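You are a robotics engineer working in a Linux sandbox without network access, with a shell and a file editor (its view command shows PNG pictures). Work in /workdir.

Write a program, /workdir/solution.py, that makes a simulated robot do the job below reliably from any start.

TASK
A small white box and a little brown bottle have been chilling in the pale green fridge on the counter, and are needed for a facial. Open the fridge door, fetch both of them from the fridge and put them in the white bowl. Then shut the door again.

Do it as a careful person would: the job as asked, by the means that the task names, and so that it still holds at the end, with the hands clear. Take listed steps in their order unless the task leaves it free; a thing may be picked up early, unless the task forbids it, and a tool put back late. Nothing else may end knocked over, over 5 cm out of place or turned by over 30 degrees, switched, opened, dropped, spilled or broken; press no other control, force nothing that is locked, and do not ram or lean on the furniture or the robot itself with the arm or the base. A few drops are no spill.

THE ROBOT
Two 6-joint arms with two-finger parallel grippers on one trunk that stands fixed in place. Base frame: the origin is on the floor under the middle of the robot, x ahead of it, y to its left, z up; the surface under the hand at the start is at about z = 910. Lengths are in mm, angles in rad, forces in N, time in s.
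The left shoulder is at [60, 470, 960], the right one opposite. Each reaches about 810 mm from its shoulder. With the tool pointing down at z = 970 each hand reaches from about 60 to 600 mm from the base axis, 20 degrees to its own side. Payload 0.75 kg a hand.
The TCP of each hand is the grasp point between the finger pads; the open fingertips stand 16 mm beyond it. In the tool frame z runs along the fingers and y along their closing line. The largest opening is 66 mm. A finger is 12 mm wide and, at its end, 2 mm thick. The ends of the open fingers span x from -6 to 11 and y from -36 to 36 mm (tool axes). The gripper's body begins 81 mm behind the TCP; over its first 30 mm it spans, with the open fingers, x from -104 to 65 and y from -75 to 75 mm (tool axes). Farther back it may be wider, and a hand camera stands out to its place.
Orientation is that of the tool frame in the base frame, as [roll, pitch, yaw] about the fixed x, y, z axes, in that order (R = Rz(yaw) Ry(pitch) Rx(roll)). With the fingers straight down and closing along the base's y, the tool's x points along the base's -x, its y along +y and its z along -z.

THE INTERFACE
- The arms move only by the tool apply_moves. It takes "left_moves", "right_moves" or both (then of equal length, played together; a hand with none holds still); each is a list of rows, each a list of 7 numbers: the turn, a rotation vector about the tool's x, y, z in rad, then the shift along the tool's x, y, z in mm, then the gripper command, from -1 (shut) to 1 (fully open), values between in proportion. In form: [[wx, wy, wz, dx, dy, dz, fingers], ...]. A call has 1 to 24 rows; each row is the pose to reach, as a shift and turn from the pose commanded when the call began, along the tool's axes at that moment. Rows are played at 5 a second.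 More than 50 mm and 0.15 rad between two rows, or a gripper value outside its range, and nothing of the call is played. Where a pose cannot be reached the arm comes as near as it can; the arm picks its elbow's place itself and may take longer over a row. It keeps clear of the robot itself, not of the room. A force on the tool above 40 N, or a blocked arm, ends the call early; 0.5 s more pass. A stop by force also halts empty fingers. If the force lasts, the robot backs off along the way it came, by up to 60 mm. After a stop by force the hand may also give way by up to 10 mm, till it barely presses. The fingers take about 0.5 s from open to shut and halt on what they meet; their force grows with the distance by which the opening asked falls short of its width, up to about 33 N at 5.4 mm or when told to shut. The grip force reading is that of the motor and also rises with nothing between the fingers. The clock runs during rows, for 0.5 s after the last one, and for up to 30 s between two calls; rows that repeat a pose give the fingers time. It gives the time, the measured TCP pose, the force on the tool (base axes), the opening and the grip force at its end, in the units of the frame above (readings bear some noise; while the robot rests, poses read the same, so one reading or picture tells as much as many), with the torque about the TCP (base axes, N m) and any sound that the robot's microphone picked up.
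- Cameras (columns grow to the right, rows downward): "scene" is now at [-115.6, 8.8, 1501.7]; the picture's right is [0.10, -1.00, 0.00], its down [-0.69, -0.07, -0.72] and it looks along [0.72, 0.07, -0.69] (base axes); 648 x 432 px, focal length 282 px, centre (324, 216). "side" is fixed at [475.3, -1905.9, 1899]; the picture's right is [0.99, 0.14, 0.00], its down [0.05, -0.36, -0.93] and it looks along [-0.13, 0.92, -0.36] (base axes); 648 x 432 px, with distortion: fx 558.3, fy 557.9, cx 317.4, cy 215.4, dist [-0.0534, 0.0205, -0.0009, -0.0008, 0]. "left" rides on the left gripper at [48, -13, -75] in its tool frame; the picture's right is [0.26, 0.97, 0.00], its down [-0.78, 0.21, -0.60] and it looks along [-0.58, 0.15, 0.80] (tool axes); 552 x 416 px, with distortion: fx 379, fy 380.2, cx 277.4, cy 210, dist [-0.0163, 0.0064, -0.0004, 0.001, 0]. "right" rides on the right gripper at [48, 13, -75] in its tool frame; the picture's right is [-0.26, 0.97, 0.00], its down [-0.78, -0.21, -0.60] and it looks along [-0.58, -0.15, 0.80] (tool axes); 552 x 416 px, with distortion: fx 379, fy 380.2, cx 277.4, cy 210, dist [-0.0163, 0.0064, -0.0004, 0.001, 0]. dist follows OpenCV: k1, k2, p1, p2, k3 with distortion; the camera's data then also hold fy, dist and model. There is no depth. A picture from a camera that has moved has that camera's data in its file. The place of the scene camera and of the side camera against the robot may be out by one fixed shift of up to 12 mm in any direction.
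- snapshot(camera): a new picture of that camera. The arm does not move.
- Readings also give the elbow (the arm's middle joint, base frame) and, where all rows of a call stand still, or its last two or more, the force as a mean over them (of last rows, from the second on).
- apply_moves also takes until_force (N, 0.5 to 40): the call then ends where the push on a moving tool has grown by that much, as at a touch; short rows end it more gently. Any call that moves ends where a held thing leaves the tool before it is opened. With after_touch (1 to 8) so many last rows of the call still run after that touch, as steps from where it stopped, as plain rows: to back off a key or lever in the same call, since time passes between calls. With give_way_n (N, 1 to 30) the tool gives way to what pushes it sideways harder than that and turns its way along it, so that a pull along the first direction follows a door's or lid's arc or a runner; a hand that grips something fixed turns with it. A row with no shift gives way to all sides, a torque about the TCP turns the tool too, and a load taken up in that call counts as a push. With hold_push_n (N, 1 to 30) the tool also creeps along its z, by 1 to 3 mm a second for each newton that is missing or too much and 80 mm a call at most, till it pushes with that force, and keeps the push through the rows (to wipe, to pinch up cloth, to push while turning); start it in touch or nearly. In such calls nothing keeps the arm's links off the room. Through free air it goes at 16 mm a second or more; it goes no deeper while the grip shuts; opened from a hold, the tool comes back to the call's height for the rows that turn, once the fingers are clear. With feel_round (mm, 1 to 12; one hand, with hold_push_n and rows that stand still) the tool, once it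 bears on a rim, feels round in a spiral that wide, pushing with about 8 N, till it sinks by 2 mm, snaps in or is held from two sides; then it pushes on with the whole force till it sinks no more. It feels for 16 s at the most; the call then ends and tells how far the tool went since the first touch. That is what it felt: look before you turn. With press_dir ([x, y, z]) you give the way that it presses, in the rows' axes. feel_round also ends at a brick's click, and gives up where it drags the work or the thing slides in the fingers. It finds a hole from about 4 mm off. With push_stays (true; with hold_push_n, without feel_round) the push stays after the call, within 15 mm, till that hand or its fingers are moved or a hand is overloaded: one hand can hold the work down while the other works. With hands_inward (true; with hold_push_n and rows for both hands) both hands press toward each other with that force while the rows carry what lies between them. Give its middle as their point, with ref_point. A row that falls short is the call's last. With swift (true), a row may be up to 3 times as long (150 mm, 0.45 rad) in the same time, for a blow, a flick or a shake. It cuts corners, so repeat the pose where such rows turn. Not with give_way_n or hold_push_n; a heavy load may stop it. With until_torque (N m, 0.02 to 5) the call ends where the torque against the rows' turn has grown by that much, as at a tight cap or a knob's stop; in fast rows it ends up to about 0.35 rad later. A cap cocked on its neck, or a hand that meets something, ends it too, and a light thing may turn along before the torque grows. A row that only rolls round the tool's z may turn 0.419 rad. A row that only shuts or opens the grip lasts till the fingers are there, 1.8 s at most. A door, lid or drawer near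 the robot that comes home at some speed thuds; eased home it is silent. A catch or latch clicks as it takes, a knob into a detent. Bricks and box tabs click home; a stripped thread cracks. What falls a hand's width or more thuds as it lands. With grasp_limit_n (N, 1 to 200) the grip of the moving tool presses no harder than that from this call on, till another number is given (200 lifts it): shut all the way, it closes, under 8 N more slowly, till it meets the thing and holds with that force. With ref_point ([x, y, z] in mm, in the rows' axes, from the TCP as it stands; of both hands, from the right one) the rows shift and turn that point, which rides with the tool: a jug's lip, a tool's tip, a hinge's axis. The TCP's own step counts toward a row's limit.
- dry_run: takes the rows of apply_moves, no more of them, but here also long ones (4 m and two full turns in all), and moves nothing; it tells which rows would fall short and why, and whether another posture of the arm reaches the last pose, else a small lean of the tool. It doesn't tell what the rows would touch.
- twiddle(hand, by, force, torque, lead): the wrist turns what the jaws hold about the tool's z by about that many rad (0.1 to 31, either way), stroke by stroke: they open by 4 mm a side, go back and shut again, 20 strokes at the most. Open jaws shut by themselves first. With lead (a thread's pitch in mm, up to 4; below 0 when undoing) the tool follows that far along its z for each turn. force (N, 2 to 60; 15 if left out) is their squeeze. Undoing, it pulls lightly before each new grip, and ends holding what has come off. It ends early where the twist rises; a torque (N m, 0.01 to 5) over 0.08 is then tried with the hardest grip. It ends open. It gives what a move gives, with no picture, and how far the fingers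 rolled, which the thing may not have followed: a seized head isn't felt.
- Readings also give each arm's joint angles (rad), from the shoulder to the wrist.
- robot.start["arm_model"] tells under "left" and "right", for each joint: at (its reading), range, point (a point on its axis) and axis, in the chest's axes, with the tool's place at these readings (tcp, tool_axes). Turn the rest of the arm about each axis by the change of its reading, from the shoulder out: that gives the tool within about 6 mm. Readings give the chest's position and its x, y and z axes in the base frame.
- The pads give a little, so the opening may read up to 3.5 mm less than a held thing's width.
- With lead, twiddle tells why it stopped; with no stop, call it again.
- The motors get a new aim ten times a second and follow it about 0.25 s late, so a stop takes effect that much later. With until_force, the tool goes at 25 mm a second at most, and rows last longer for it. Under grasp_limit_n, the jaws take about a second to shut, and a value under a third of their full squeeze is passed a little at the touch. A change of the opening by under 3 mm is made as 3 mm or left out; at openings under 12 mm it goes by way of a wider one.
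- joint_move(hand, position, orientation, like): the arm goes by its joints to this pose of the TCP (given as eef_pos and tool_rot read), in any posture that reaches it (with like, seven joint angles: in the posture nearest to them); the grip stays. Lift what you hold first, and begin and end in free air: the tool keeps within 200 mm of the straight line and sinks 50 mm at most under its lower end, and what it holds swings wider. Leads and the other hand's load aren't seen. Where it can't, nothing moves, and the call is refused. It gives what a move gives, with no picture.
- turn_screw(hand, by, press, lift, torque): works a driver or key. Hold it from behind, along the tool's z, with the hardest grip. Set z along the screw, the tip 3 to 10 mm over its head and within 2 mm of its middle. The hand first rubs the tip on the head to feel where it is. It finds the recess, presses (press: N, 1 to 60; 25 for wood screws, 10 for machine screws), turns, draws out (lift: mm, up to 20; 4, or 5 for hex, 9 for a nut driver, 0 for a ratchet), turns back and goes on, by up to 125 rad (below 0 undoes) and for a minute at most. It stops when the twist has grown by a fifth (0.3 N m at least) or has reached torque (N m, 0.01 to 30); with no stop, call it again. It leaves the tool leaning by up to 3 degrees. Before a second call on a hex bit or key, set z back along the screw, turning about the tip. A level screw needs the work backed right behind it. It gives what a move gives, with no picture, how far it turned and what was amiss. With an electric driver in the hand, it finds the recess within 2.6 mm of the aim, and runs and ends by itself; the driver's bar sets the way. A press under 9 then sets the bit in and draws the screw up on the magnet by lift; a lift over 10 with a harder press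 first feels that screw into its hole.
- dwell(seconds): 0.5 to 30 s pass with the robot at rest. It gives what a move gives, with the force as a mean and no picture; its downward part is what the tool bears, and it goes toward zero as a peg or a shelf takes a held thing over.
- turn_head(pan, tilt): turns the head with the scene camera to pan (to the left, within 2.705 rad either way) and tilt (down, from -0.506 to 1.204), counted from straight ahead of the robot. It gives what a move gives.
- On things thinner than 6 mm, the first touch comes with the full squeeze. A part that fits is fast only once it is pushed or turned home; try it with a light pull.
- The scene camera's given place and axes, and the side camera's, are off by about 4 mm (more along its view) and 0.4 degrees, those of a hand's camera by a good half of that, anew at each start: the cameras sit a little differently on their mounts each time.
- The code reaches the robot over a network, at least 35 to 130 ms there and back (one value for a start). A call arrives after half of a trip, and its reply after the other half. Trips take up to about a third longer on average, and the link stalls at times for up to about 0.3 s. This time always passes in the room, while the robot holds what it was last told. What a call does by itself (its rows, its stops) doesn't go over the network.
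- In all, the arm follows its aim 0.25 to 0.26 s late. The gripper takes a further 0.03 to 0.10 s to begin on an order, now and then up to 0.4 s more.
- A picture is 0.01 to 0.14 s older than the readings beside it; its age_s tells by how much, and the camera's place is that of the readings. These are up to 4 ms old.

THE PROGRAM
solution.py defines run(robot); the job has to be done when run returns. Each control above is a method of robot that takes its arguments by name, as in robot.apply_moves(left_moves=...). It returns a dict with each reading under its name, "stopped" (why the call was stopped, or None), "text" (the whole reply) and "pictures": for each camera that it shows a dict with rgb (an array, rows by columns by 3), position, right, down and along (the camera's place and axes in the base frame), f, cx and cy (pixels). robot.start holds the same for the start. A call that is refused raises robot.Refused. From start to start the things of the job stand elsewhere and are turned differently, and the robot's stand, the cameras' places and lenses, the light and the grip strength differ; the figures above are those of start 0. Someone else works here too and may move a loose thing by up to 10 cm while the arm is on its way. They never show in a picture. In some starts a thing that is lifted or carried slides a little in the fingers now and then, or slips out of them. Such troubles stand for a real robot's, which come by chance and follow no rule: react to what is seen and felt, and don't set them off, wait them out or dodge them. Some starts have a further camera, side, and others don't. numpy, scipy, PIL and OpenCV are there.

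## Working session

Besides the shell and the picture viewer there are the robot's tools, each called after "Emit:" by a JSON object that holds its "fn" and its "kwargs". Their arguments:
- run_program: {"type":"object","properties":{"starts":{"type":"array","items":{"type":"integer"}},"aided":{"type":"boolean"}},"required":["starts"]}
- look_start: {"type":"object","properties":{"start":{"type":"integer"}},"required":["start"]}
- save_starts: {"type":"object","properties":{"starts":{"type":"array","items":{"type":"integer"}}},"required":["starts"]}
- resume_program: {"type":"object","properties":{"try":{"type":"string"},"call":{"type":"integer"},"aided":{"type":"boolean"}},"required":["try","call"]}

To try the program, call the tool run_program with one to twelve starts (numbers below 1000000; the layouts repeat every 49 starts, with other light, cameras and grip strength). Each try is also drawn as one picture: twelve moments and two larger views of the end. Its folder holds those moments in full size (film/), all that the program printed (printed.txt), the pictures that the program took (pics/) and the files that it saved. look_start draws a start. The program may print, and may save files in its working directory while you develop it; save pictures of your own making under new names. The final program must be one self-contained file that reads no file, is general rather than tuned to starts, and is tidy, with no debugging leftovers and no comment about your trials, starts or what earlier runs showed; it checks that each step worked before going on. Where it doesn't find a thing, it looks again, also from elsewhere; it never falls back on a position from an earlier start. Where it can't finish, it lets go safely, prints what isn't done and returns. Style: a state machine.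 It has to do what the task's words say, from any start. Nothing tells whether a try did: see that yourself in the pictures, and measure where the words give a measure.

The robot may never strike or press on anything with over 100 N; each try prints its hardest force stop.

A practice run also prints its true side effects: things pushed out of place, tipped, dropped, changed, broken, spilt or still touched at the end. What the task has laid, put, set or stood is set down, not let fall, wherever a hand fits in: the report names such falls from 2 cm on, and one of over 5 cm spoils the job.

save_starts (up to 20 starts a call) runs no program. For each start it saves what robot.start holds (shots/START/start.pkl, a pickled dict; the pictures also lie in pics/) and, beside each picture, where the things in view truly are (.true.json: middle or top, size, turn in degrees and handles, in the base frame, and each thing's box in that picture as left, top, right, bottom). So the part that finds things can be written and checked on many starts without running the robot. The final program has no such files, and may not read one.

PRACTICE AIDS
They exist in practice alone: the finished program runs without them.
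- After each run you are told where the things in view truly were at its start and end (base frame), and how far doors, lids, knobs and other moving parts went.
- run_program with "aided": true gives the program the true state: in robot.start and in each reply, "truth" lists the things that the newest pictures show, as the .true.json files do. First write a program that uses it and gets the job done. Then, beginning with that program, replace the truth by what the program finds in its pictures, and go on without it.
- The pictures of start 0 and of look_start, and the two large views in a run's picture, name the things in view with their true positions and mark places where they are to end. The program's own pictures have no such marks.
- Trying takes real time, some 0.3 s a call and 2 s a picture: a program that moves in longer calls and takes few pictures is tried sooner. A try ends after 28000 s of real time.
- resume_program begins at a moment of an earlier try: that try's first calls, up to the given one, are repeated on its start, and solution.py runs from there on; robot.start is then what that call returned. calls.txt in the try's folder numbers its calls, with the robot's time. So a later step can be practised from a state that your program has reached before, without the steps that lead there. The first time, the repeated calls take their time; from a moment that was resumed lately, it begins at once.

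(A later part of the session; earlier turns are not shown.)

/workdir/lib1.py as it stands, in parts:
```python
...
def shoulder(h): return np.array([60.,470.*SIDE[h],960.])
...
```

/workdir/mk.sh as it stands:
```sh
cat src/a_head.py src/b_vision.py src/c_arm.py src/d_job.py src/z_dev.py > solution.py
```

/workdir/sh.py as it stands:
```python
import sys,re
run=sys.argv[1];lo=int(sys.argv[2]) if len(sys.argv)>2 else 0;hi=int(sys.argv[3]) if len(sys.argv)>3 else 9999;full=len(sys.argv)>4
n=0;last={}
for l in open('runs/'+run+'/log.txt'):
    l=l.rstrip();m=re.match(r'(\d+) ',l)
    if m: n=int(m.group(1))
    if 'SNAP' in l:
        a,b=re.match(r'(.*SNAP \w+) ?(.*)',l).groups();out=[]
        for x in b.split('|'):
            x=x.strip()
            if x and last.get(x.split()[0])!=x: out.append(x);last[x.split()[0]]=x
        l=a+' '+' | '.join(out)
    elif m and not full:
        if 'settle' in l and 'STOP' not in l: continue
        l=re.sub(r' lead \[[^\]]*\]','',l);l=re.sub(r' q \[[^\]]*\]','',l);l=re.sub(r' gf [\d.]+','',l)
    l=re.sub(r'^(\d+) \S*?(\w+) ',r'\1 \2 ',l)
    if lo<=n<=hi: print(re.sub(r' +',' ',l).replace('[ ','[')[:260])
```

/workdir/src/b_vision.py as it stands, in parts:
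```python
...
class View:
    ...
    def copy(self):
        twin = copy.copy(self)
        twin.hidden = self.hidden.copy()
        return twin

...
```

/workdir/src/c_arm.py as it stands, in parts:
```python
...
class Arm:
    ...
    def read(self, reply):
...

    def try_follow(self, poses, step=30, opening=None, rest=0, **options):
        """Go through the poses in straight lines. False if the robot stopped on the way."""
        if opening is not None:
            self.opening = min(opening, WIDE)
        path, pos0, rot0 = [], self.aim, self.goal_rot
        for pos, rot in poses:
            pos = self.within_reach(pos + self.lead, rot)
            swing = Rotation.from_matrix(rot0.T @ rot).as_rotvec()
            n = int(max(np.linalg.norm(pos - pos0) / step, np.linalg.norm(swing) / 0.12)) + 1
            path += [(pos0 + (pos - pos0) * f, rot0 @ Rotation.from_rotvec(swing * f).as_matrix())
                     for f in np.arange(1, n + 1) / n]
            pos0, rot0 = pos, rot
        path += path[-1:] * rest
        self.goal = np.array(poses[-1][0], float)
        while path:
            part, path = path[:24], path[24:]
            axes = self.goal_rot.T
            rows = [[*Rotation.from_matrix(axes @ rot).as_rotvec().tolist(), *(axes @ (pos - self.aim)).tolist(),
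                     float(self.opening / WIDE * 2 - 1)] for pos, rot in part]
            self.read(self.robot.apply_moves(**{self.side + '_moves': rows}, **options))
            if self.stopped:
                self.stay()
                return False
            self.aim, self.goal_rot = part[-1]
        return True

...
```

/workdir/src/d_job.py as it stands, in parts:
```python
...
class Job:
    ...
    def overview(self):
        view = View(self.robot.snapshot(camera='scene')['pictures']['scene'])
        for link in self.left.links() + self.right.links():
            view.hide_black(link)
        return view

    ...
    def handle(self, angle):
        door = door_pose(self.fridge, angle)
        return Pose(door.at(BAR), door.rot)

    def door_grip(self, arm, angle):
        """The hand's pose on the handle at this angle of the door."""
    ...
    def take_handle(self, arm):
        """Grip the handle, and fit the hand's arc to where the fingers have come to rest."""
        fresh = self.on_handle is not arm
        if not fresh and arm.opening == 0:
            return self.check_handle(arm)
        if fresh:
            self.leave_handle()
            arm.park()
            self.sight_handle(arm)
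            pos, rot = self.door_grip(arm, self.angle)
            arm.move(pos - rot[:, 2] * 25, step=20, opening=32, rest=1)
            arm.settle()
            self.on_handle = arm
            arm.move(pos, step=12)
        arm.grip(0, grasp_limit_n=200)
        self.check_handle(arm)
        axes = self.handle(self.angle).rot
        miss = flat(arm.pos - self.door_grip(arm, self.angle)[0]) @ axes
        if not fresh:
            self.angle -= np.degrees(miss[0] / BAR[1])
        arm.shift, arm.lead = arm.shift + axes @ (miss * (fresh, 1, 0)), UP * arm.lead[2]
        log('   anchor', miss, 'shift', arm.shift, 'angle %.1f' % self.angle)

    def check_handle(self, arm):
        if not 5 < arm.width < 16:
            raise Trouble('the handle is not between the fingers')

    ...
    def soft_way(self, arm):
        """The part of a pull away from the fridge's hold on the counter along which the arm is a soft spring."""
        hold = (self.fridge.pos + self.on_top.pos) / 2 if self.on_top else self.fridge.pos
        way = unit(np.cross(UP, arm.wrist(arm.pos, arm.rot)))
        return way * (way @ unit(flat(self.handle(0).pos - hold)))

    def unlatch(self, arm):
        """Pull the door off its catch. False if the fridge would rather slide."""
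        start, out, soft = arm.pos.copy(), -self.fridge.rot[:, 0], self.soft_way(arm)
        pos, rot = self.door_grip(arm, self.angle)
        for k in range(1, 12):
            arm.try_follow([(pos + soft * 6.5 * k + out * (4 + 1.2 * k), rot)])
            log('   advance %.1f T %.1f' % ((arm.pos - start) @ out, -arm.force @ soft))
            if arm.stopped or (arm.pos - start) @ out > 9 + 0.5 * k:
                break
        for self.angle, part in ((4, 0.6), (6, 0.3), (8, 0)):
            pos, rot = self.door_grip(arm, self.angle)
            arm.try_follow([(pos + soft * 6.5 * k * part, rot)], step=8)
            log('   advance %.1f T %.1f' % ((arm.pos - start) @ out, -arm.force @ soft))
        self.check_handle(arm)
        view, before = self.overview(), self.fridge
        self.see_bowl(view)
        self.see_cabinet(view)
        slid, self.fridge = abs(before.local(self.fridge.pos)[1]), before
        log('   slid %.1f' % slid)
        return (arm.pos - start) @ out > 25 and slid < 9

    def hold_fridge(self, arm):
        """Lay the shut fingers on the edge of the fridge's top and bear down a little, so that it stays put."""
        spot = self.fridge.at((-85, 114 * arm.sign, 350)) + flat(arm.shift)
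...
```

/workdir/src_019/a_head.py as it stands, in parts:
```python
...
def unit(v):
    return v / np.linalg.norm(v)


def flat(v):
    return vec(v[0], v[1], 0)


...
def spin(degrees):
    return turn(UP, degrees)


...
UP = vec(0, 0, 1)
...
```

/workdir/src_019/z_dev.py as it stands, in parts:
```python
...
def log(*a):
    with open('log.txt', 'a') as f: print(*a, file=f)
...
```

```bash
cd /workdir && python3 - <<'E'
import glob,re,numpy as np
for d in sorted(glob.glob('runs/01[789]_start*')+glob.glob('runs/02*_start*'),key=lambda x:(int(x.split('start')[1])%49,x)):
    L=open(d+'/log.txt').read().split('\n')
    fr=[l for l in L if l.startswith('   fridge')][0].split(']')[0][10:]
    rows=[];
    for l in L:
        if 'slid' in l: break
        m=re.match(r'\d+ \S*unlatch (\w) t\d+ at \[(.*?)\] err.*F \[(.*?)\]',l)
        if m:
            p=np.array(m[2].split(),float);F=np.array(m[3].split(),float);s=np.array([60,470 if m[1]=='l' else -470]);r=(p[:2]-s)/np.linalg.norm(p[:2]-s);t=np.array([-r[1],r[0]])*(1 if m[1]=='r' else -1)
            rows.append((m[1],p,F[:2]@r,-F[:2]@t))
    if rows: print(d[5:],fr,rows[0][0],' '.join('%.0f:%.0f/%.0f'%(rows[0][1][0]-p[0],R,T) for _,p,R,T in rows))
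E
python3 sh.py 020_start4 110 130 | cut -c1-170
```

```text
017_start0 [630.4 -45.4 910.  r 0:30/2 2:25/5 4:24/8 12:15/5 18:13/-0 23:15/-3 29:15/-4
019_start1 [672.1  16.3 910.  r 0:19/3 1:26/6 2:25/9 8:14/6 11:14/7 18:13/1 24:15/-1 30:17/-3
019_start2 [627.9 -40.7 910.  r 0:18/6 4:8/4 9:11/4 12:4/7 18:11/-0 23:13/-2 29:15/-4
020_start2 [627.9 -40.7 910.  r 0:21/5 4:15/3 9:9/4 12:7/6 18:11/1 24:13/-3 29:15/-3
019_start3 [612.9 -52.3 910.  r 0:21/1 0:24/6 2:32/7 11:12/5 20:12/-1 26:13/-2 29:16/-4
019_start4 [676.4  45.3 910.  r 0:28/4 1:30/6 2:39/7 3:27/10 4:32/11 8:16/9 11:16/11 13:11/13 15:4/15 20:13/4 26:16/1 31:18/-3
020_start4 [676.6  45.2 910.  r 0:20/4 1:30/5 2:26/8 3:33/9 4:38/11 4:-6/1 9:35/6 13:33/3 16:33/2
019_start5 [611.1 -54.2 910.  r 0:33/-2 0:28/7 9:15/1 14:14/3 21:14/-2 26:15/-2 32:17/-5
020_start5 [611.1 -54.2 910.  r 0:33/-1 1:35/5 10:16/3 15:8/6 22:13/-2 27:15/-3 32:16/-5
019_start6 [619.7 -42.3 910.  r 0:30/4 8:16/1 13:9/5 21:11/-1 26:15/-3 33:14/-4
019_start7 [628.7 -41.1 910.  r 0:14/4 1:13/8 3:18/11 5:16/14 11:1/11 21:10/2 26:12/-1 30:14/-3
020_start7 [628.6 -41.1 910.  r 0:22/3 1:24/7 3:21/11 6:25/11 15:11/8 19:11/1 24:13/0 27:14/-3
017_start8 [726.8  39.5 910.  l 0:22/4 1:30/3 2:27/4 4:21/3 8:14/3 10:14/3 12:12/3 20:-8/5 26:-4/4 31:2/2
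018_start8 [726.9  39.5 910.  l 0:17/4 0:24/4 2:25/3 3:33/4 4:33/3 7:28/4 9:32/4 10:31/4 17:7/6 23:16/5 30:20/4
020_start57 [721.2  47.5 910.  l 0:12/3 0:19/4 2:21/4 5:13/3 8:13/2 10:12/3 12:11/4 19:-2/3 25:-1/4 31:-3/4
019_start10 [ 637.4 -150.2  910.  r 0:25/3 4:17/4 10:13/5 18:10/-1 24:14/-3 30:14/-4
020_start10 [ 637.4 -150.2  910.  r 0:23/4 4:17/4 10:12/6 13:10/7 20:10/0 25:12/-1 30:15/-4
017_start15 [666.7 -56.  910.  r 0:20/2 2:21/6 3:26/6 5:8/13 7:21/11 12:12/9 18:14/3 23:11/0 28:18/-4
020_start15 [666.7 -56.  910.  r 0:20/1 1:23/6 3:31/6 10:18/5 13:16/6 20:16/-1 24:17/-2 31:18/-4
018_start17 [711.4  15.8 910.  r 0:36/2 2:22/6 4:22/5 7:16/7 10:16/8 13:14/8 19:15/3 26:19/-1 33:16/-3
019_start26 [727.7  57.1 910.  l 0:18/4 1:24/3 3:19/2 6:14/3 8:11/3 10:13/3 12:12/4 21:-14/7 27:-13/6 33:-6/4
018_start29 [ 662.6 -117.5  910.  r 0:31/-1 1:31/6 8:17/4 12:14/5 19:14/-0 24:16/-2 30:18/-4
019_start29 [ 662.7 -117.3  910.  r 0:24/-1 1:30/5 7:16/4 11:15/7 19:13/-0 24:14/-1 30:14/-3
020_start85 [710.   41.9 910.  l 0:22/2 0:28/4 1:32/4 7:13/2 10:12/3 12:12/3 20:-5/3 27:-7/4 33:-4/4
020_start89 [718.2  50.2 910.  l 0:18/0 1:28/3 2:27/2 7:16/2 10:15/2 11:13/3 13:14/3 22:-15/7 27:-7/5 33:-1/3
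020_start44 [666.7 -99.8 910.  r 0:16/4 2:18/7 4:18/9 9:11/8 12:10/10 19:8/3 24:11/-0 29:15/-4
017_start46 [603.8 -50.1 910.  r 0:26/2 2:31/6 4:26/8 6:21/12 10:19/13 12:21/16 14:28/7 16:29/4 19:31/1
018_start46 [603.8 -50.  910.  r 0:24/2 1:29/7 3:28/10 12:9/8 20:11/-0 25:9/-1 30:15/-4
019_start46 [603.6 -50.1 910.  r 0:24/2 1:27/7 3:28/9 11:13/6 18:12/-1 25:9/-2 29:15/-4
020_start46 [603.8 -50.  910.  r 0:30/2 1:31/7 4:32/7 13:13/6 20:12/-1 25:14/-2 31:14/-3
020_start48 [719.8  51.4 910.  l 0:20/3 1:24/3 3:20/2 7:14/0 8:12/1 10:12/2 13:11/3 20:-7/5 25:-1/3 32:0/2
110 sight_handle l t159 at [218.1 195.5 1079.7] err [0. 2.2 2.1] F [0.2 -2.2 5.7] w 65.7
111 look SNAP left 
 handle far [-15.5 -1.4 0.1] q0.90
112 sight_handle l t162 at [345.7 177.6 1086. ] err [-1.8 -0.1 2.9] F [-2.2 -1.3 4.9] w 65.7
114 look SNAP left 
 handle near [-6.5 -0.9 -0.5] q0.78 shift [-15.5 -0.7 0. ]
115 sight_handle l t164 at [384.8 176. 1068. ] err [-1.2 1.4 -4.8] F [-5.9 11. -0.6] w 65.7
117 look SNAP left 
 handle near [-9.7 0.1 -1.2] q0.84 shift [-15.5 0.2 0. ]
118 take_handle l t166 at [420.2 173.5 1062.1] err [0.6 1.3 -1.6] F [-8.8 10.3 -0.3] w 31.9
119 take_handle l t168 at [443.4 170.5 1054.6] err [-0.2 0.7 -2.7] F [-9.3 10.1 -1.2] w 31.9
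120 grip l t169 at [444.3 171.4 1054.8] err [0.7 1.6 -2.5] F [-7.9 8.5 0.6] w 11.8
 anchor [0.7 1.5 0. ] shift [-14.9 1.8 0. ] angle 0.6
121 travel r t170 at [263.8 -449.4 1196.4] err [3.8 0.6 -3.6] F [-1. -0.2 -1. ] w 66.1
122 hold_fridge r t174 at [581.8 -45.4 1250.1] err [5.1 0.9 -9.9] F [12.9 8.8 11.9] w 0.0
123 hold_fridge r t177 at [578.4 -60.4 1234.2] err [1.7 -14.1 -25.8] F [-7.3 -3.9 -4.4] w 0.0 STOP stopped in row 15 (right hand): the force on the tool passed its limit 
!! open_door: the right arm was stopped: stopped in row 15 (right hand): the force on the tool passed its limit at 40 N (the readings are from after the stop); the comman
== shut_door
124 joint_move l t179 at [458.7 321.3 1068.3] err [15.1 151.5 11. ] F [-10.5 13.9 6.9] w 12.2 STOP stopped (left hand): the force on the tool passed its limit at 40 N (th
!! shut_door: the left arm was stopped: stopped (left hand): the force on the tool passed its limit at 40 N (the readings are from after the stop); the commanded pose is 
== regain_door
125 release_fridge r t181 at [467.8 -182.6 1341.8] err [3.4 2.8 1.6] F [12.9 8.5 11.1] w 0.0
126 joint_move r t184 at [265.4 -447.9 1201.3] err [-199. -262.5 -138.9] F [9.2 3.2 10.4] w 0.0
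127 relax l t184 at [460.1 302. 1060. ] err [1.4 -19.3 -4.3] F [-6.3 8.5 2.5] w 12.2
128 grip l t186 at [458.4 292.1 1060.8] err [-0.3 -29.2 -3.5] F [-7.6 7.8 -2.2] w 36.1
129 leave_handle l t188 at [390.3 259.3 1171.1] err [-1.8 -30.2 -14.6] F [0.3 2.7 -8.2] w 36.1
130 travel l t190 at [275.7 435.8 1192.3] err [15.7 -14.2 -7.7] F [1.1 -2.7 -9.8] w 66.1
```

```bash
cd /workdir && python3 - <<'E'
exec(open('/dev/stdin').read()) if 0 else None
open('ed.py','w').write('''
def sub(path,a,b,cnt=1):
    s=open(path).read(); assert s.count(a)>=1,(path,a); assert cnt!=1 or s.count(a)==1,(path,a,s.count(a)); open(path,'w').write(s.replace(a,b))
def between(path,a,b,new):
    s=open(path).read(); i=s.index(a); j=s.index(b,i) if b else len(s); open(path,'w').write(s[:i]+new+s[j:])
A='src/a_head.py';B='src/b_vision.py';C='src/c_arm.py';D='src/d_job.py'
''')
from ed import *
sub(C,"    def try_follow(","""    def swivelled(self, pos, rot, degrees):
        \"\"\"The pose after a turn of the whole arm about its shoulder.\"\"\"
        return self.shoulder + spin(degrees) @ (pos - self.shoulder), spin(degrees) @ rot

    def try_follow(""")
between(D,"    def unlatch(","        self.check_handle(arm)\n        view, before",'''    def unlatch(self, arm):
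        """Pull the door off its catch. False if the fridge would rather slide.

        The arm is stiff along its length and soft across it, so each of the two parts of the pull is raised in its own way.
        """
        start, out = arm.pos.copy(), -self.fridge.rot[:, 0]
        pos, rot = self.door_grip(arm, self.angle)
        inward = unit(flat(arm.shoulder - pos))
        across = np.cross(inward, UP)
        draw, swivel = 2.0, 0.0
        for k in range(20):
            arm.try_follow([arm.swivelled(pos + inward * draw, rot, swivel)])
            log('   advance %.1f R %.1f T %.1f draw %.1f swivel %.1f' % ((arm.pos - start) @ out, -arm.force @ inward, -arm.force @ across, draw, swivel))
            if (arm.pos - start) @ out > 10 + abs(swivel):
                break
            pull, wish = -arm.force @ inward, min(20 + 1.4 * k, np.sqrt(max(0, 35 ** 2 - (arm.force @ across) ** 2)))
            draw += -1.5 if arm.stopped else np.clip((wish - pull) / (11 if arm is self.right else 6), -1.5, 2.5)
            if pull > wish - 9:
                swivel += 0.45 * self.soft_way(arm) @ across
        for self.angle, part in ((4, 0.5), (6, 0.2), (8, 0)):
            arm.try_follow([arm.swivelled(*self.door_grip(arm, self.angle), swivel * part)], step=8)
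            log('   advance %.1f R %.1f T %.1f' % ((arm.pos - start) @ out, -arm.force @ inward, -arm.force @ across))
''')
E
cat > x3.py <<'E'

class Job(Job):
    def open_door(self):
        arm = self.right if MODE == 'right' else self.left
        self.take_handle(arm)
        if MODE == 'right': self.hold_fridge(self.left)
        if MODE == 'tug':
            pos, rot = self.door_grip(arm, 0)
            way = unit(flat(self.handle(0).pos - self.fridge.pos))
            arm.try_follow([(pos + way * 24, rot)], step=48)
            self.overview()
            arm.try_follow([self.door_grip(arm, 8)], step=8)
            self.overview()
        else:
            log('unlatched', self.unlatch(arm))
        return None
E
sh mk.sh; echo "MODE='right'" >> solution.py; cat x3.py >> solution.py
```

```text
(no output)
```

Emit:
{"fn": "run_program", "kwargs": {"starts": [4,53,7], "aided": true}}

```text
start 4: the program ran to its end; ended at 52 s after 45 calls; force stops 0; side effects: mini fridge is still touched; mini fridge door is still touched; picture: runs/021_start4/film.png
truly, at the start (base frame, mm): skincare fridge door middle [513.0, 51.0, 1070.0], turned to 0.0 degrees (shut 0.0, open 115.0); manicure soak bowl middle [412.0, 376.0, 938.0], turned 51.0 degrees; jade roller middle [600.0, 333.0, 918.0], turned 180.0 degrees; skincare fridge middle [670.0, 50.0, 1065.0], turned -90.0 degrees; cooling globe middle [450.0, 510.0, 972.0], turned 90.0 degrees; jade roller stone middle [600.0, 395.0, 921.0], turned to 1.6 degrees (shut 0.0, open 360.0)
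truly, at the end (base frame, mm): skincare fridge door middle [496.0, 52.0, 1070.0], turned to 7.2 degrees (shut 0.0, open 115.0); manicure soak bowl middle [412.0, 376.0, 938.0], turned 51.0 degrees; skincare fridge middle [670.0, 50.0, 1065.0], turned -90.0 degrees; jade roller middle [600.0, 333.0, 918.0], turned 180.0 degrees; jade roller stone middle [600.0, 395.0, 921.0], turned to 1.6 degrees (shut 0.0, open 360.0); cooling globe middle [450.0, 510.0, 972.0], turned 90.0 degrees; cooling globe middle [570.0, 510.0, 972.0], turned 90.0 degrees; skincare fridge cord middle [843.0, 155.0, 938.0]
truly, parts that move: skincare fridge door turns from 0 (shut) to 115 (open) degrees: 0 at the start, 0 to 7.2 on the way, 7.2 at the end; jade roller stone turns from 0 (shut) to 360 (open) degrees: 1.6 at the start, 1.6 to 1.6 on the way, 1.6 at the end; massage oil warmer power switch turns from -10 (shut) to 10 (open) degrees: -10 at the start, -10 to -10 on the way, -10 at the end

start 53: the program ran to its end; ended at 50 s after 42 calls; force stops 0; side effects: mini fridge is still touched; mini fridge door is still touched; picture: runs/021_start53/film.png
truly, at the start (base frame, mm): skincare fridge door middle [513.0, 51.0, 1070.0], turned to 0.0 degrees (shut 0.0, open 115.0); manicure soak bowl middle [412.0, 376.0, 938.0], turned 51.0 degrees
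truly, at the end (base frame, mm): skincare fridge door middle [496.0, 52.0, 1070.0], turned to 7.3 degrees (shut 0.0, open 115.0); manicure soak bowl middle [412.0, 376.0, 938.0], turned 51.0 degrees; skincare fridge middle [670.0, 50.0, 1065.0], turned -90.0 degrees; jade roller middle [600.0, 333.0, 918.0], turned 180.0 degrees; jade roller stone middle [600.0, 395.0, 921.0], turned to 1.6 degrees (shut 0.0, open 360.0); cooling globe middle [450.0, 510.0, 972.0], turned 90.0 degrees; cooling globe middle [570.0, 510.0, 972.0], turned 90.0 degrees; skincare fridge cord middle [843.0, 155.0, 938.0]
truly, parts that move: skincare fridge door turns from 0 (shut) to 115 (open) degrees: 0 at the start, 0 to 7.3 on the way, 7.3 at the end; jade roller stone turns from 0 (shut) to 360 (open) degrees: 1.6 at the start, 1.6 to 1.6 on the way, 1.6 at the end; massage oil warmer power switch turns from -10 (shut) to 10 (open) degrees: -10 at the start, -10 to -10 on the way, -10 at the end

start 7: the program ran to its end; ended at 50 s after 42 calls; force stops 0; side effects: mini fridge is still touched; mini fridge door is still touched; picture: runs/021_start7/film.png
truly, at the start (base frame, mm): skincare fridge door middle [463.0, -49.0, 1070.0], turned to 0.0 degrees (shut 0.0, open 115.0); manicure soak bowl middle [341.0, 279.0, 938.0], turned -6.0 degrees; coconut oil bottle middle [430.0, 510.0, 979.0], turned -90.0 degrees; cooling globe middle [400.0, 410.0, 972.0], turned 90.0 degrees; almond oil bottle middle [430.0, 610.0, 979.0], turned -90.0 degrees; cooling globe middle [520.0, 410.0, 972.0], turned 90.0 degrees; teal wax pot middle [400.0, 730.0, 954.0], turned 90.0 degrees; skincare fridge middle [620.0, -50.0, 1065.0], turned -90.0 degrees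; jade roller stone middle [550.0, 295.0, 921.0], turned to 1.6 degrees (shut 0.0, open 360.0); massage oil warmer power switch middle [626.0, 555.0, 945.0], turned to -10.0 degrees (shut -10.0, open 10.0); jade roller middle [550.0, 233.0, 918.0], turned -180.0 degrees; massage oil warmer middle [680.0, 550.0, 965.0], turned -90.0 degrees
truly, at the end (base frame, mm): skincare fridge door middle [446.0, -48.0, 1070.0], turned to 7.3 degrees (shut 0.0, open 115.0); manicure soak bowl middle [341.0, 279.0, 938.0], turned -6.0 degrees; skincare fridge middle [620.0, -50.0, 1065.0], turned -90.0 degrees; jade roller middle [550.0, 233.0, 918.0], turned -180.0 degrees; jade roller stone middle [550.0, 295.0, 921.0], turned to 1.6 degrees (shut 0.0, open 360.0); foot balm tube middle [720.0, 32.0, 1525.0], turned -89.0 degrees; foot balm tube middle [717.0, 126.0, 1525.0], turned -89.0 degrees; foot balm tube middle [720.0, -50.0, 1525.0], turned -89.0 degrees; salt scrub jar middle [741.0, 240.0, 1485.0], turned -91.0 degrees; cooling globe middle [400.0, 410.0, 972.0], turned 90.0 degrees; cooling globe middle [520.0, 410.0, 972.0], turned 90.0 degrees; salt scrub jar middle [741.0, 353.0, 1485.0], turned -91.0 degrees
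truly, parts that move: skincare fridge door turns from 0 (shut) to 115 (open) degrees: 0 at the start, 0 to 7.3 on the way, 7.3 at the end; jade roller stone turns from 0 (shut) to 360 (open) degrees: 1.6 at the start, 1.6 to 1.6 on the way, 1.6 at the end; massage oil warmer power switch turns from -10 (shut) to 10 (open) degrees: -10 at the start, -10 to -10 on the way, -10 at the end
```

```bash
cd /workdir && for s in 4 53 7; do python3 sh.py 021_start$s | sed -n '/hold_fridge/,$p' | grep -v ' unlatch r.*[0-9]$' | cut -c1-150; done; sh mk.sh; echo "MODE='left'" >> solution.py; cat x3.py >> solution.py
```

```text
23 hold_fridge l t30 at [581.3 162. 1257. ] err [2.3 1.1 -3. ] F [5.9 -2.3 8.6] w 0.0
24 hold_fridge l t35 at [576.3 164.1 1236.7] err [-2.7 3.2 -23.3] F [12.7 -5. 23.6] w 0.0
 advance -0.3 R 4.1 T -1.5 draw 2.0 swivel 0.0
 advance -0.3 R 21.9 T -2.5 draw 3.4 swivel 0.0
 advance -0.1 R 8.1 T 1.1 draw 3.4 swivel 0.4
 advance 0.1 R 32.7 T -0.4 draw 4.7 swivel 0.4
 advance 0.3 R 21.2 T 2.3 draw 4.0 swivel 0.9
 advance 0.5 R 36.5 T 1.5 draw 4.4 swivel 1.3
 advance 0.6 R 19.5 T 5.5 draw 3.5 swivel 1.8
 advance 0.8 R 32.3 T 7.4 draw 4.3 swivel 2.2
 advance 1.0 R 29.2 T 9.8 draw 4.1 swivel 2.7
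 advance 1.1 R 24.8 T 12.0 draw 4.3 swivel 3.1
 advance 1.9 R 36.5 T 12.7 draw 5.0 swivel 3.5
 advance 3.0 R 27.3 T 12.1 draw 4.6 swivel 4.0
 advance 6.3 R 13.9 T 12.5 draw 5.1 swivel 4.4
 advance 8.3 R 13.8 T 10.0 draw 6.8 swivel 4.4
 advance 10.6 R 13.8 T 10.8 draw 8.6 swivel 4.4
 advance 13.3 R 14.9 T 10.3 draw 10.4 swivel 4.4
 advance 15.5 R 15.3 T 9.3 draw 12.1 swivel 4.4
 advance 17.6 R -18.2 T 8.5
 advance 22.2 R 18.5 T -0.2
 advance 28.8 R 20.9 T -2.9
45 overview SNAP scene door [496, 52, 1070] 7.2
 see_bowl [420.4 375.7 910. ] q1.00 s0.69
 see_cabinet [682.5 42.9 910. ] 0.5 q0.57 s0.32
 slid 2.4
unlatched True
23 hold_fridge l t30 at [582.8 162.8 1257.3] err [2. -0.3 -2.7] F [5.7 -2.7 10.5] w 0.0
24 hold_fridge l t35 at [578.3 164.6 1236.4] err [-2.5 1.5 -23.6] F [13.8 -5.4 22.7] w 0.0
 advance -0.3 R 22.1 T -3.5 draw 2.0 swivel 0.0
 advance -0.1 R 15.5 T 0.3 draw 1.8 swivel 0.4
 advance 0.2 R 19.4 T 3.2 draw 2.3 swivel 0.9
 advance 0.4 R 25.7 T 3.6 draw 2.6 swivel 1.3
 advance 0.5 R 18.0 T 5.7 draw 2.5 swivel 1.8
 advance 0.7 R 30.3 T 6.9 draw 3.2 swivel 2.2
 advance 0.9 R 34.1 T 6.6 draw 2.9 swivel 2.7
 advance 1.6 R 22.1 T 9.3 draw 2.4 swivel 3.1
 advance 2.1 R -5.0 T 14.8 draw 3.1 swivel 3.5
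 advance 5.7 R 15.1 T 9.6 draw 5.6 swivel 3.5
 advance 7.8 R 15.7 T 9.9 draw 7.2 swivel 3.5
 advance 10.9 R 16.8 T 7.6 draw 8.8 swivel 3.5
 advance 12.5 R 16.6 T 7.1 draw 10.4 swivel 3.5
 advance 13.8 R 17.2 T 6.4 draw 12.0 swivel 3.5
 advance 18.1 R -10.5 T 6.3
 advance 22.5 R 19.3 T -1.3
 advance 29.3 R 20.3 T -3.7
42 overview SNAP scene door [496, 52, 1070] 7.3
 see_bowl [405.7 372.5 910. ] q1.00 s0.67
 see_cabinet [652.3 47.1 910. ] -0.3 q0.65 s0.35
 slid 0.2
unlatched True
24 hold_fridge l t32 at [547.3 59. 1255.5] err [5.1 -0.7 -4.5] F [8.5 -5.7 10.9] w 0.0
25 hold_fridge l t36 at [543. 61.4 1220.7] err [0.8 1.7 -39.3] F [15. -9.4 23. ] w 0.0
 advance -0.2 R 9.3 T -1.0 draw 2.0 swivel 0.0
 advance -0.1 R 18.2 T -3.8 draw 3.0 swivel 0.0
 advance 0.1 R 24.2 T -2.2 draw 3.3 swivel 0.4
 advance 0.3 R 26.9 T -1.4 draw 3.1 swivel 0.9
 advance 0.6 R 10.2 T 7.9 draw 2.9 swivel 1.3
 advance 0.7 R 23.6 T 5.5 draw 4.3 swivel 1.3
 advance 0.8 R 28.4 T 6.0 draw 4.6 swivel 1.8
 advance 0.9 R 25.9 T 7.1 draw 4.6 swivel 2.2
 advance 1.1 R 30.1 T 8.0 draw 5.0 swivel 2.6
 advance 1.4 R 32.1 T 9.5 draw 5.1 swivel 3.1
 advance 8.1 R 10.6 T 7.9 draw 5.1 swivel 3.5
 advance 13.2 R 12.0 T 5.0 draw 7.2 swivel 3.5
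 advance 16.2 R 12.8 T 3.9 draw 9.3 swivel 3.5
 advance 19.7 R 10.8 T 0.5
 advance 24.5 R 13.6 T -2.6
 advance 30.1 R 17.5 T -4.9
42 overview SNAP scene door [446, -48, 1070] 7.3
 see_bowl [352.4 291.7 910. ] q1.00 s0.69
 see_cabinet [631.9 -44. 910. ] 0.3 q0.62 s0.31
 slid 2.8
unlatched True
```

Emit:
{"fn": "run_program", "kwargs": {"starts": [4], "aided": true}}

```text
start 4: the program ran to its end; ended at 38 s after 39 calls; force stops 0; side effects: mini fridge door is still touched; picture: runs/022_start4/film.png
truly, at the start (base frame, mm): skincare fridge door middle [513.0, 51.0, 1070.0], turned to 0.0 degrees (shut 0.0, open 115.0); manicure soak bowl middle [412.0, 376.0, 938.0], turned 51.0 degrees; jade roller middle [600.0, 333.0, 918.0], turned 180.0 degrees; skincare fridge middle [670.0, 50.0, 1065.0], turned -90.0 degrees; cooling globe middle [450.0, 510.0, 972.0], turned 90.0 degrees; jade roller stone middle [600.0, 395.0, 921.0], turned to 1.6 degrees (shut 0.0, open 360.0)
truly, at the end (base frame, mm): skincare fridge door middle [493.0, 51.0, 1070.0], turned to 8.5 degrees (shut 0.0, open 115.0); manicure soak bowl middle [412.0, 376.0, 938.0], turned 51.0 degrees; skincare fridge middle [670.0, 50.0, 1065.0], turned -90.0 degrees; jade roller middle [600.0, 333.0, 918.0], turned 180.0 degrees; jade roller stone middle [600.0, 395.0, 921.0], turned to 1.6 degrees (shut 0.0, open 360.0); cooling globe middle [450.0, 510.0, 972.0], turned 90.0 degrees; cooling globe middle [570.0, 510.0, 972.0], turned 90.0 degrees
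truly, parts that move: skincare fridge door turns from 0 (shut) to 115 (open) degrees: 0 at the start, 0 to 8.5 on the way, 8.5 at the end; jade roller stone turns from 0 (shut) to 360 (open) degrees: 1.6 at the start, 1.6 to 1.6 on the way, 1.6 at the end; massage oil warmer power switch turns from -10 (shut) to 10 (open) degrees: -10 at the start, -10 to -10 on the way, -10 at the end
```

```bash
cd /workdir && python3 sh.py 022_start4 | sed -n '/anchor/,$p' | grep -v ' unlatch l.*[0-9]$' | cut -c1-150; sh mk.sh; echo "MODE='tug'" >> solution.py; cat x3.py >> solution.py
```

```text
 anchor [0.2 1.9 0. ] shift [-15.5 2.1 0. ] angle 0.0
 advance 0.1 R 6.0 T 3.3 draw 2.0 swivel 0.0
 advance 0.5 R 18.6 T 3.2 draw 4.3 swivel 0.0
 advance 0.7 R 20.5 T 0.0 draw 4.8 swivel -0.2
 advance 0.8 R 20.4 T 0.7 draw 5.2 swivel -0.4
 advance 1.0 R 25.7 T 2.0 draw 5.8 swivel -0.5
 advance 1.1 R 20.9 T -2.4 draw 5.8 swivel -0.7
 advance 1.2 R 29.4 T -1.9 draw 6.8 swivel -0.9
 advance 1.4 R 24.5 T -6.2 draw 6.7 swivel -1.1
 advance 1.6 R 34.6 T -3.5 draw 7.5 swivel -1.2
 advance 1.7 R 31.5 T -6.3 draw 7.0 swivel -1.4
 advance 2.1 R 28.9 T -8.2 draw 7.2 swivel -1.6
 advance 7.8 R 11.7 T -2.6 draw 8.0 swivel -1.8
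 advance 11.6 R 12.6 T -0.1 draw 10.5 swivel -1.8
 advance 14.5 R 12.7 T 2.4 draw 13.0 swivel -1.8
 advance 21.7 R -15.7 T -7.0
 advance 27.9 R -10.5 T -6.8
 advance 35.9 R -9.3 T -5.1
39 overview SNAP scene door [493, 51, 1070] 8.5
 see_bowl [424.3 376.5 910. ] q0.73 s0.42
 see_cabinet [682.6 45.6 910. ] -1.1 q0.60 s0.36
 slid 0.4
unlatched True
```

Emit:
{"fn": "run_program", "kwargs": {"starts": [4], "aided": true}}

```text
start 4: the program ran to its end; ended at 28 s after 26 calls; force stops 0; side effects: mini fridge door is still touched; picture: runs/023_start4/film.png
truly, at the start (base frame, mm): skincare fridge door middle [513.0, 51.0, 1070.0], turned to 0.0 degrees (shut 0.0, open 115.0); manicure soak bowl middle [412.0, 376.0, 938.0], turned 51.0 degrees; jade roller middle [600.0, 333.0, 918.0], turned 180.0 degrees; skincare fridge middle [670.0, 50.0, 1065.0], turned -90.0 degrees; cooling globe middle [450.0, 510.0, 972.0], turned 90.0 degrees; jade roller stone middle [600.0, 395.0, 921.0], turned to 1.6 degrees (shut 0.0, open 360.0)
truly, at the end (base frame, mm): skincare fridge door middle [493.0, 51.0, 1070.0], turned to 8.4 degrees (shut 0.0, open 115.0); manicure soak bowl middle [412.0, 376.0, 938.0], turned 51.0 degrees; skincare fridge middle [670.0, 50.0, 1065.0], turned -90.0 degrees; jade roller middle [600.0, 333.0, 918.0], turned 180.0 degrees; jade roller stone middle [600.0, 395.0, 921.0], turned to 1.6 degrees (shut 0.0, open 360.0); cooling globe middle [450.0, 510.0, 972.0], turned 90.0 degrees; cooling globe middle [570.0, 510.0, 972.0], turned 90.0 degrees
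truly, parts that move: skincare fridge door turns from 0 (shut) to 115 (open) degrees: 0 at the start, 0 to 8.4 on the way, 8.4 at the end; jade roller stone turns from 0 (shut) to 360 (open) degrees: 1.6 at the start, 1.6 to 1.6 on the way, 1.6 at the end; massage oil warmer power switch turns from -10 (shut) to 10 (open) degrees: -10 at the start, -10 to -10 on the way, -10 at the end
```

```bash
cd /workdir && python3 sh.py 023_start4 | sed -n '/anchor/,$p' | cut -c1-150; sh mk.sh
```

```text
 anchor [0.9 2.1 0. ] shift [-15.5 2.2 0. ] angle 0.0
23 open_door l t26 at [439.5 155.6 1056.6] err [-2.1 -14.3 -0.7] F [12.8 -22.7 2.5] w 11.8
24 overview SNAP scene door [500, 52, 1070] 5.4
25 open_door l t28 at [426.5 151.4 1056.1] err [-2.6 -0.6 -1.2] F [-4.5 11.2 -0.3] w 11.8
26 overview SNAP scene door [493, 51, 1070] 8.4
```

```bash
cd /workdir && ls && wc -l src/*.py && cat src/a_head.py && cat src/c_arm.py
```

```text
cam.py
e1.py
e2.py
e3.py
e4.py
ed.py
kin.py
lg.py
lib0.py
lib1.py
m.png
m2.png
mk.sh
mont.py
pics
rep.py
runs
sh.py
shots
solution.py
src
src_014
src_015
src_019
start0
summ.py
t1.py
t10.py
t11.py
t12.py
t13.py
t14.py
t15.py
t16.py
t17.py
t18.py
t19.py
t2.py
t20.py
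t21.py
t22.py
t23.py
t24.py
t25.py
t26.py
t27.py
t3.py
t4.py
t5.py
t6.py
t7.py
t8.py
t9.py
tv.py
vis.py
x1.py
x2.py
x3.py
   74 src/a_head.py
  257 src/b_vision.py
  159 src/c_arm.py
  741 src/d_job.py
   44 src/z_dev.py
 1275 total
"""Fetch the bottle and the box from the little fridge, stand them in the bowl, shut the door.

The head camera finds things roughly; each hand then finds them again with its own camera,
because a hand truly lies some way from where its motors say it is. Lengths are in mm and
angles in degrees.
"""
import copy
from collections import Counter

import cv2
import numpy as np
from scipy.ndimage import gaussian_filter1d
from scipy.spatial.transform import Rotation


# ---------------------------------------------------------------- geometry

def vec(*values):
    return np.array(values, float)


def unit(v):
    return v / np.linalg.norm(v)


def flat(v):
    return vec(v[0], v[1], 0)


def turn(axis, degrees):
    return Rotation.from_rotvec(np.asarray(axis, float) * np.radians(degrees)).as_matrix()


def spin(degrees):
    return turn(UP, degrees)


def bearing(v):
    return np.degrees(np.arctan2(v[1], v[0]))


def tool(heading, pitch, roll=0):
    """Tool axes for fingers that point along a heading and down from level by pitch."""
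    return spin(heading) @ turn((0, 1, 0), 90 + pitch) @ spin(roll)


def span(half, step):
    """Steps from -half to half, zero among them."""
    return step * np.arange(-(half // step), half // step + 1)


def grid(*axes):
    return np.stack(np.meshgrid(*axes, indexing='ij'), -1).reshape(-1, len(axes)).astype(float)


def cuboid(low, high):
    return grid(*zip(low, high))


def rounded(low, high, radius):
    ways = np.array([unit(w) for w in grid(*[(-1, 0, 1)] * 3) if w.any()])
    corners = cuboid(np.add(low, radius), np.subtract(high, radius))
    return (corners[:, None] + radius * ways).reshape(-1, 3)


def lathe(profile, sides=24):
    a = np.linspace(0, 2 * np.pi, sides, endpoint=False)
    return np.concatenate([np.c_[r * np.cos(a), r * np.sin(a), np.full(sides, z)] for r, z in profile])


UP = vec(0, 0, 1)
LEVEL = np.eye(3)
COUNTER = 910.0


# ---------------------------------------------------------------- arms

UPPER_ARM, FOREARM, HAND = np.hypot(60, 300), 300.0, 200.0
FULL_STRETCH = 604.0
WIDE = 66.0
SAG = vec(0, 0, 4)
CAMERA, SIGHT = vec(48, -13, -75), vec(-0.58, 0.15, 0.8)


class Trouble(Exception):
    """A step did not work; the text tells how."""


class Arm:
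    """One arm. Its poses are in its own readings: the head camera's frame plus `shift`.

    `goal` is where the hand should be, and `aim`, which is the goal plus `lead`, is what the motors are told.
    """

    def __init__(self, robot, side):
        self.robot, self.side = robot, side
        self.sign = 1 if side == 'left' else -1
        self.shoulder = vec(60, 470 * self.sign, 960)
        self.home = vec(260, 450 * self.sign, 1200), tool(0, 75)
        self.lead, self.shift, self.opening = SAG, vec(0, 0, 0), WIDE
        self.heard_click = False
        self.read(robot.start)
        self.stay()

    def read(self, reply):
        self.pos = np.array(reply[self.side + '_eef_pos'], float)
        self.rot = Rotation.from_euler('xyz', reply[self.side + '_tool_rot']).as_matrix()
        self.force = np.array(reply[self.side + '_contact_force'], float)
        self.elbow = np.array(reply[self.side + '_elbow'], float)
        self.angles = np.array(reply[self.side + '_joint angles'], float)
        self.width = reply[self.side + '_grip_width']
        self.stopped = reply.get('stopped')
        self.heard_click |= any('heard' in line and 'click' in line for line in reply.get('text', '').splitlines())

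    def stay(self):
        """After a stop the robot aims at where the hand is."""
        self.aim, self.goal, self.goal_rot = self.pos.copy(), self.pos - self.lead, self.rot.copy()

    def links(self):
        """Convex lumps that the arm stays within."""
        ends = ((self.shoulder, 100), (self.elbow, 80), (self.pos - self.rot[:, 2] * HAND, 70),
                (self.pos - self.rot[:, 2] * 90, 130), (self.pos, 60))
        balls = [rounded(middle - radius, middle + radius, radius) for middle, radius in ends]
        return [np.r_[a, b] for a, b in zip(balls, balls[1:])]

    def wrist(self, pos, rot):
        return pos - rot[:, 2] * HAND - self.shoulder

    def stretch(self, pos, rot):
        return np.linalg.norm(self.wrist(pos, rot))

    def joints(self, pos, rot):
        """Joint angles (rad) with the elbow up and the wrist bent the usual way."""
        w = self.wrist(pos, rot)
        bend = np.arccos(np.clip((w @ w - UPPER_ARM ** 2 - FOREARM ** 2) / (2 * UPPER_ARM * FOREARM), -1, 1))
        lean = np.arctan2(np.hypot(w[0], w[1]), w[2]) - np.arctan2(FOREARM * np.sin(bend), UPPER_ARM + FOREARM * np.cos(bend))
        m = (spin(bearing(w)) @ turn((0, 1, 0), np.degrees(lean + bend))).T @ rot
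        crank, s = np.arctan2(60, 300), -self.sign
        return vec(s * np.radians(bearing(w)), lean - crank, 0, bend + crank, s * np.arctan2(m[1, 2], m[0, 2]),
                   np.arccos(np.clip(m[2, 2], -1, 1)), s * np.arctan2(m[2, 1], -m[2, 0]))

    def leeway(self, pos, rot):
        """How far the pose is from the ends of the arm's reach and joints, and from a straight wrist, roughly in mm."""
        q = self.joints(pos, rot)
        return min(0.6 * (600 - self.stretch(pos, rot)), 60 * (q[5] - 0.3), 60 * (2.15 - q[5]), 120 * (3.02 - abs(q[6])))

    def within_reach(self, pos, rot):
        w = self.wrist(pos, rot)
        return pos - unit(w) * max(0, np.linalg.norm(w) - FULL_STRETCH)

    def swivelled(self, pos, rot, degrees):
        """The pose after a turn of the whole arm about its shoulder."""
        return self.shoulder + spin(degrees) @ (pos - self.shoulder), spin(degrees) @ rot

    def try_follow(self, poses, step=30, opening=None, rest=0, **options):
        """Go through the poses in straight lines. False if the robot stopped on the way."""
        if opening is not None:
            self.opening = min(opening, WIDE)
        path, pos0, rot0 = [], self.aim, self.goal_rot
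        for pos, rot in poses:
            pos = self.within_reach(pos + self.lead, rot)
            swing = Rotation.from_matrix(rot0.T @ rot).as_rotvec()
            n = int(max(np.linalg.norm(pos - pos0) / step, np.linalg.norm(swing) / 0.12)) + 1
            path += [(pos0 + (pos - pos0) * f, rot0 @ Rotation.from_rotvec(swing * f).as_matrix())
                     for f in np.arange(1, n + 1) / n]
            pos0, rot0 = pos, rot
        path += path[-1:] * rest
        self.goal = np.array(poses[-1][0], float)
        while path:
            part, path = path[:24], path[24:]
            axes = self.goal_rot.T
            rows = [[*Rotation.from_matrix(axes @ rot).as_rotvec().tolist(), *(axes @ (pos - self.aim)).tolist(),
                     float(self.opening / WIDE * 2 - 1)] for pos, rot in part]
            self.read(self.robot.apply_moves(**{self.side + '_moves': rows}, **options))
            if self.stopped:
                self.stay()
                return False
            self.aim, self.goal_rot = part[-1]
        return True

    def follow(self, poses, **options):
        if not self.try_follow(poses, **options):
            raise Trouble(f'the {self.side} arm was stopped: {self.stopped}')

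    def move(self, pos, rot=None, **options):
        self.follow([(pos, self.goal_rot if rot is None else rot)], **options)

    def settle(self, tolerance=2.5, tries=2):
        """In free air, aim past the goal by as much as the soft joints fall short of it."""
        for _ in range(tries):
            miss = self.within_reach(self.goal, self.goal_rot) - self.pos
            if np.linalg.norm(miss) < tolerance:
                break
            self.lead = np.clip(self.lead + 0.8 * miss, (-9, -9, -8), (9, 9, 18))
            self.try_follow([(self.goal, self.goal_rot)], rest=1)

    def relax(self):
        """Stop pushing sideways."""
        self.lead = UP * self.lead[2]
        self.try_follow([(flat(self.pos) + UP * self.goal[2], self.goal_rot)], step=12, rest=1)

    def grip(self, opening, **options):
        self.try_follow([(self.goal, self.goal_rot)], opening=opening, rest=1, **options)

    def travel(self, pos, rot, **options):
        """Go to a pose through free air; by the joints where the wrist has far to turn."""
        self.lead = SAG
        if np.abs(self.joints(pos, rot) - self.angles)[4:].max() < 1.2:
            self.move(pos, rot, step=45, **options)
        if np.linalg.norm(self.pos - pos) > 35 or np.trace(self.rot.T @ rot) < 2.9:
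            self.joint_move(pos, rot)

    def joint_move(self, pos, rot):
        self.read(self.robot.joint_move(hand=self.side, position=(pos + self.lead).tolist(), like=self.joints(pos, rot).tolist(),
                                        orientation=Rotation.from_matrix(rot).as_euler('xyz').tolist()))
        if self.stopped:
            self.stay()
            raise Trouble(f'the {self.side} arm was stopped: {self.stopped}')
        self.aim, self.goal, self.goal_rot = pos + self.lead, pos.copy(), rot

    def park(self):
        self.travel(*self.home, opening=WIDE)

    def vantage(self, target, rot, distance):
        """Where the hand has to be for its camera to face the target from that far."""
        return target - rot @ ((CAMERA + SIGHT * distance) * (1, self.sign, 1))

    def look(self, past_fingers=True):
        view = View(self.robot.snapshot(camera=self.side)['pictures'][self.side])
        if past_fingers:
            view.hide_fingers(self.pos, self.rot, self.width)
        return view
```

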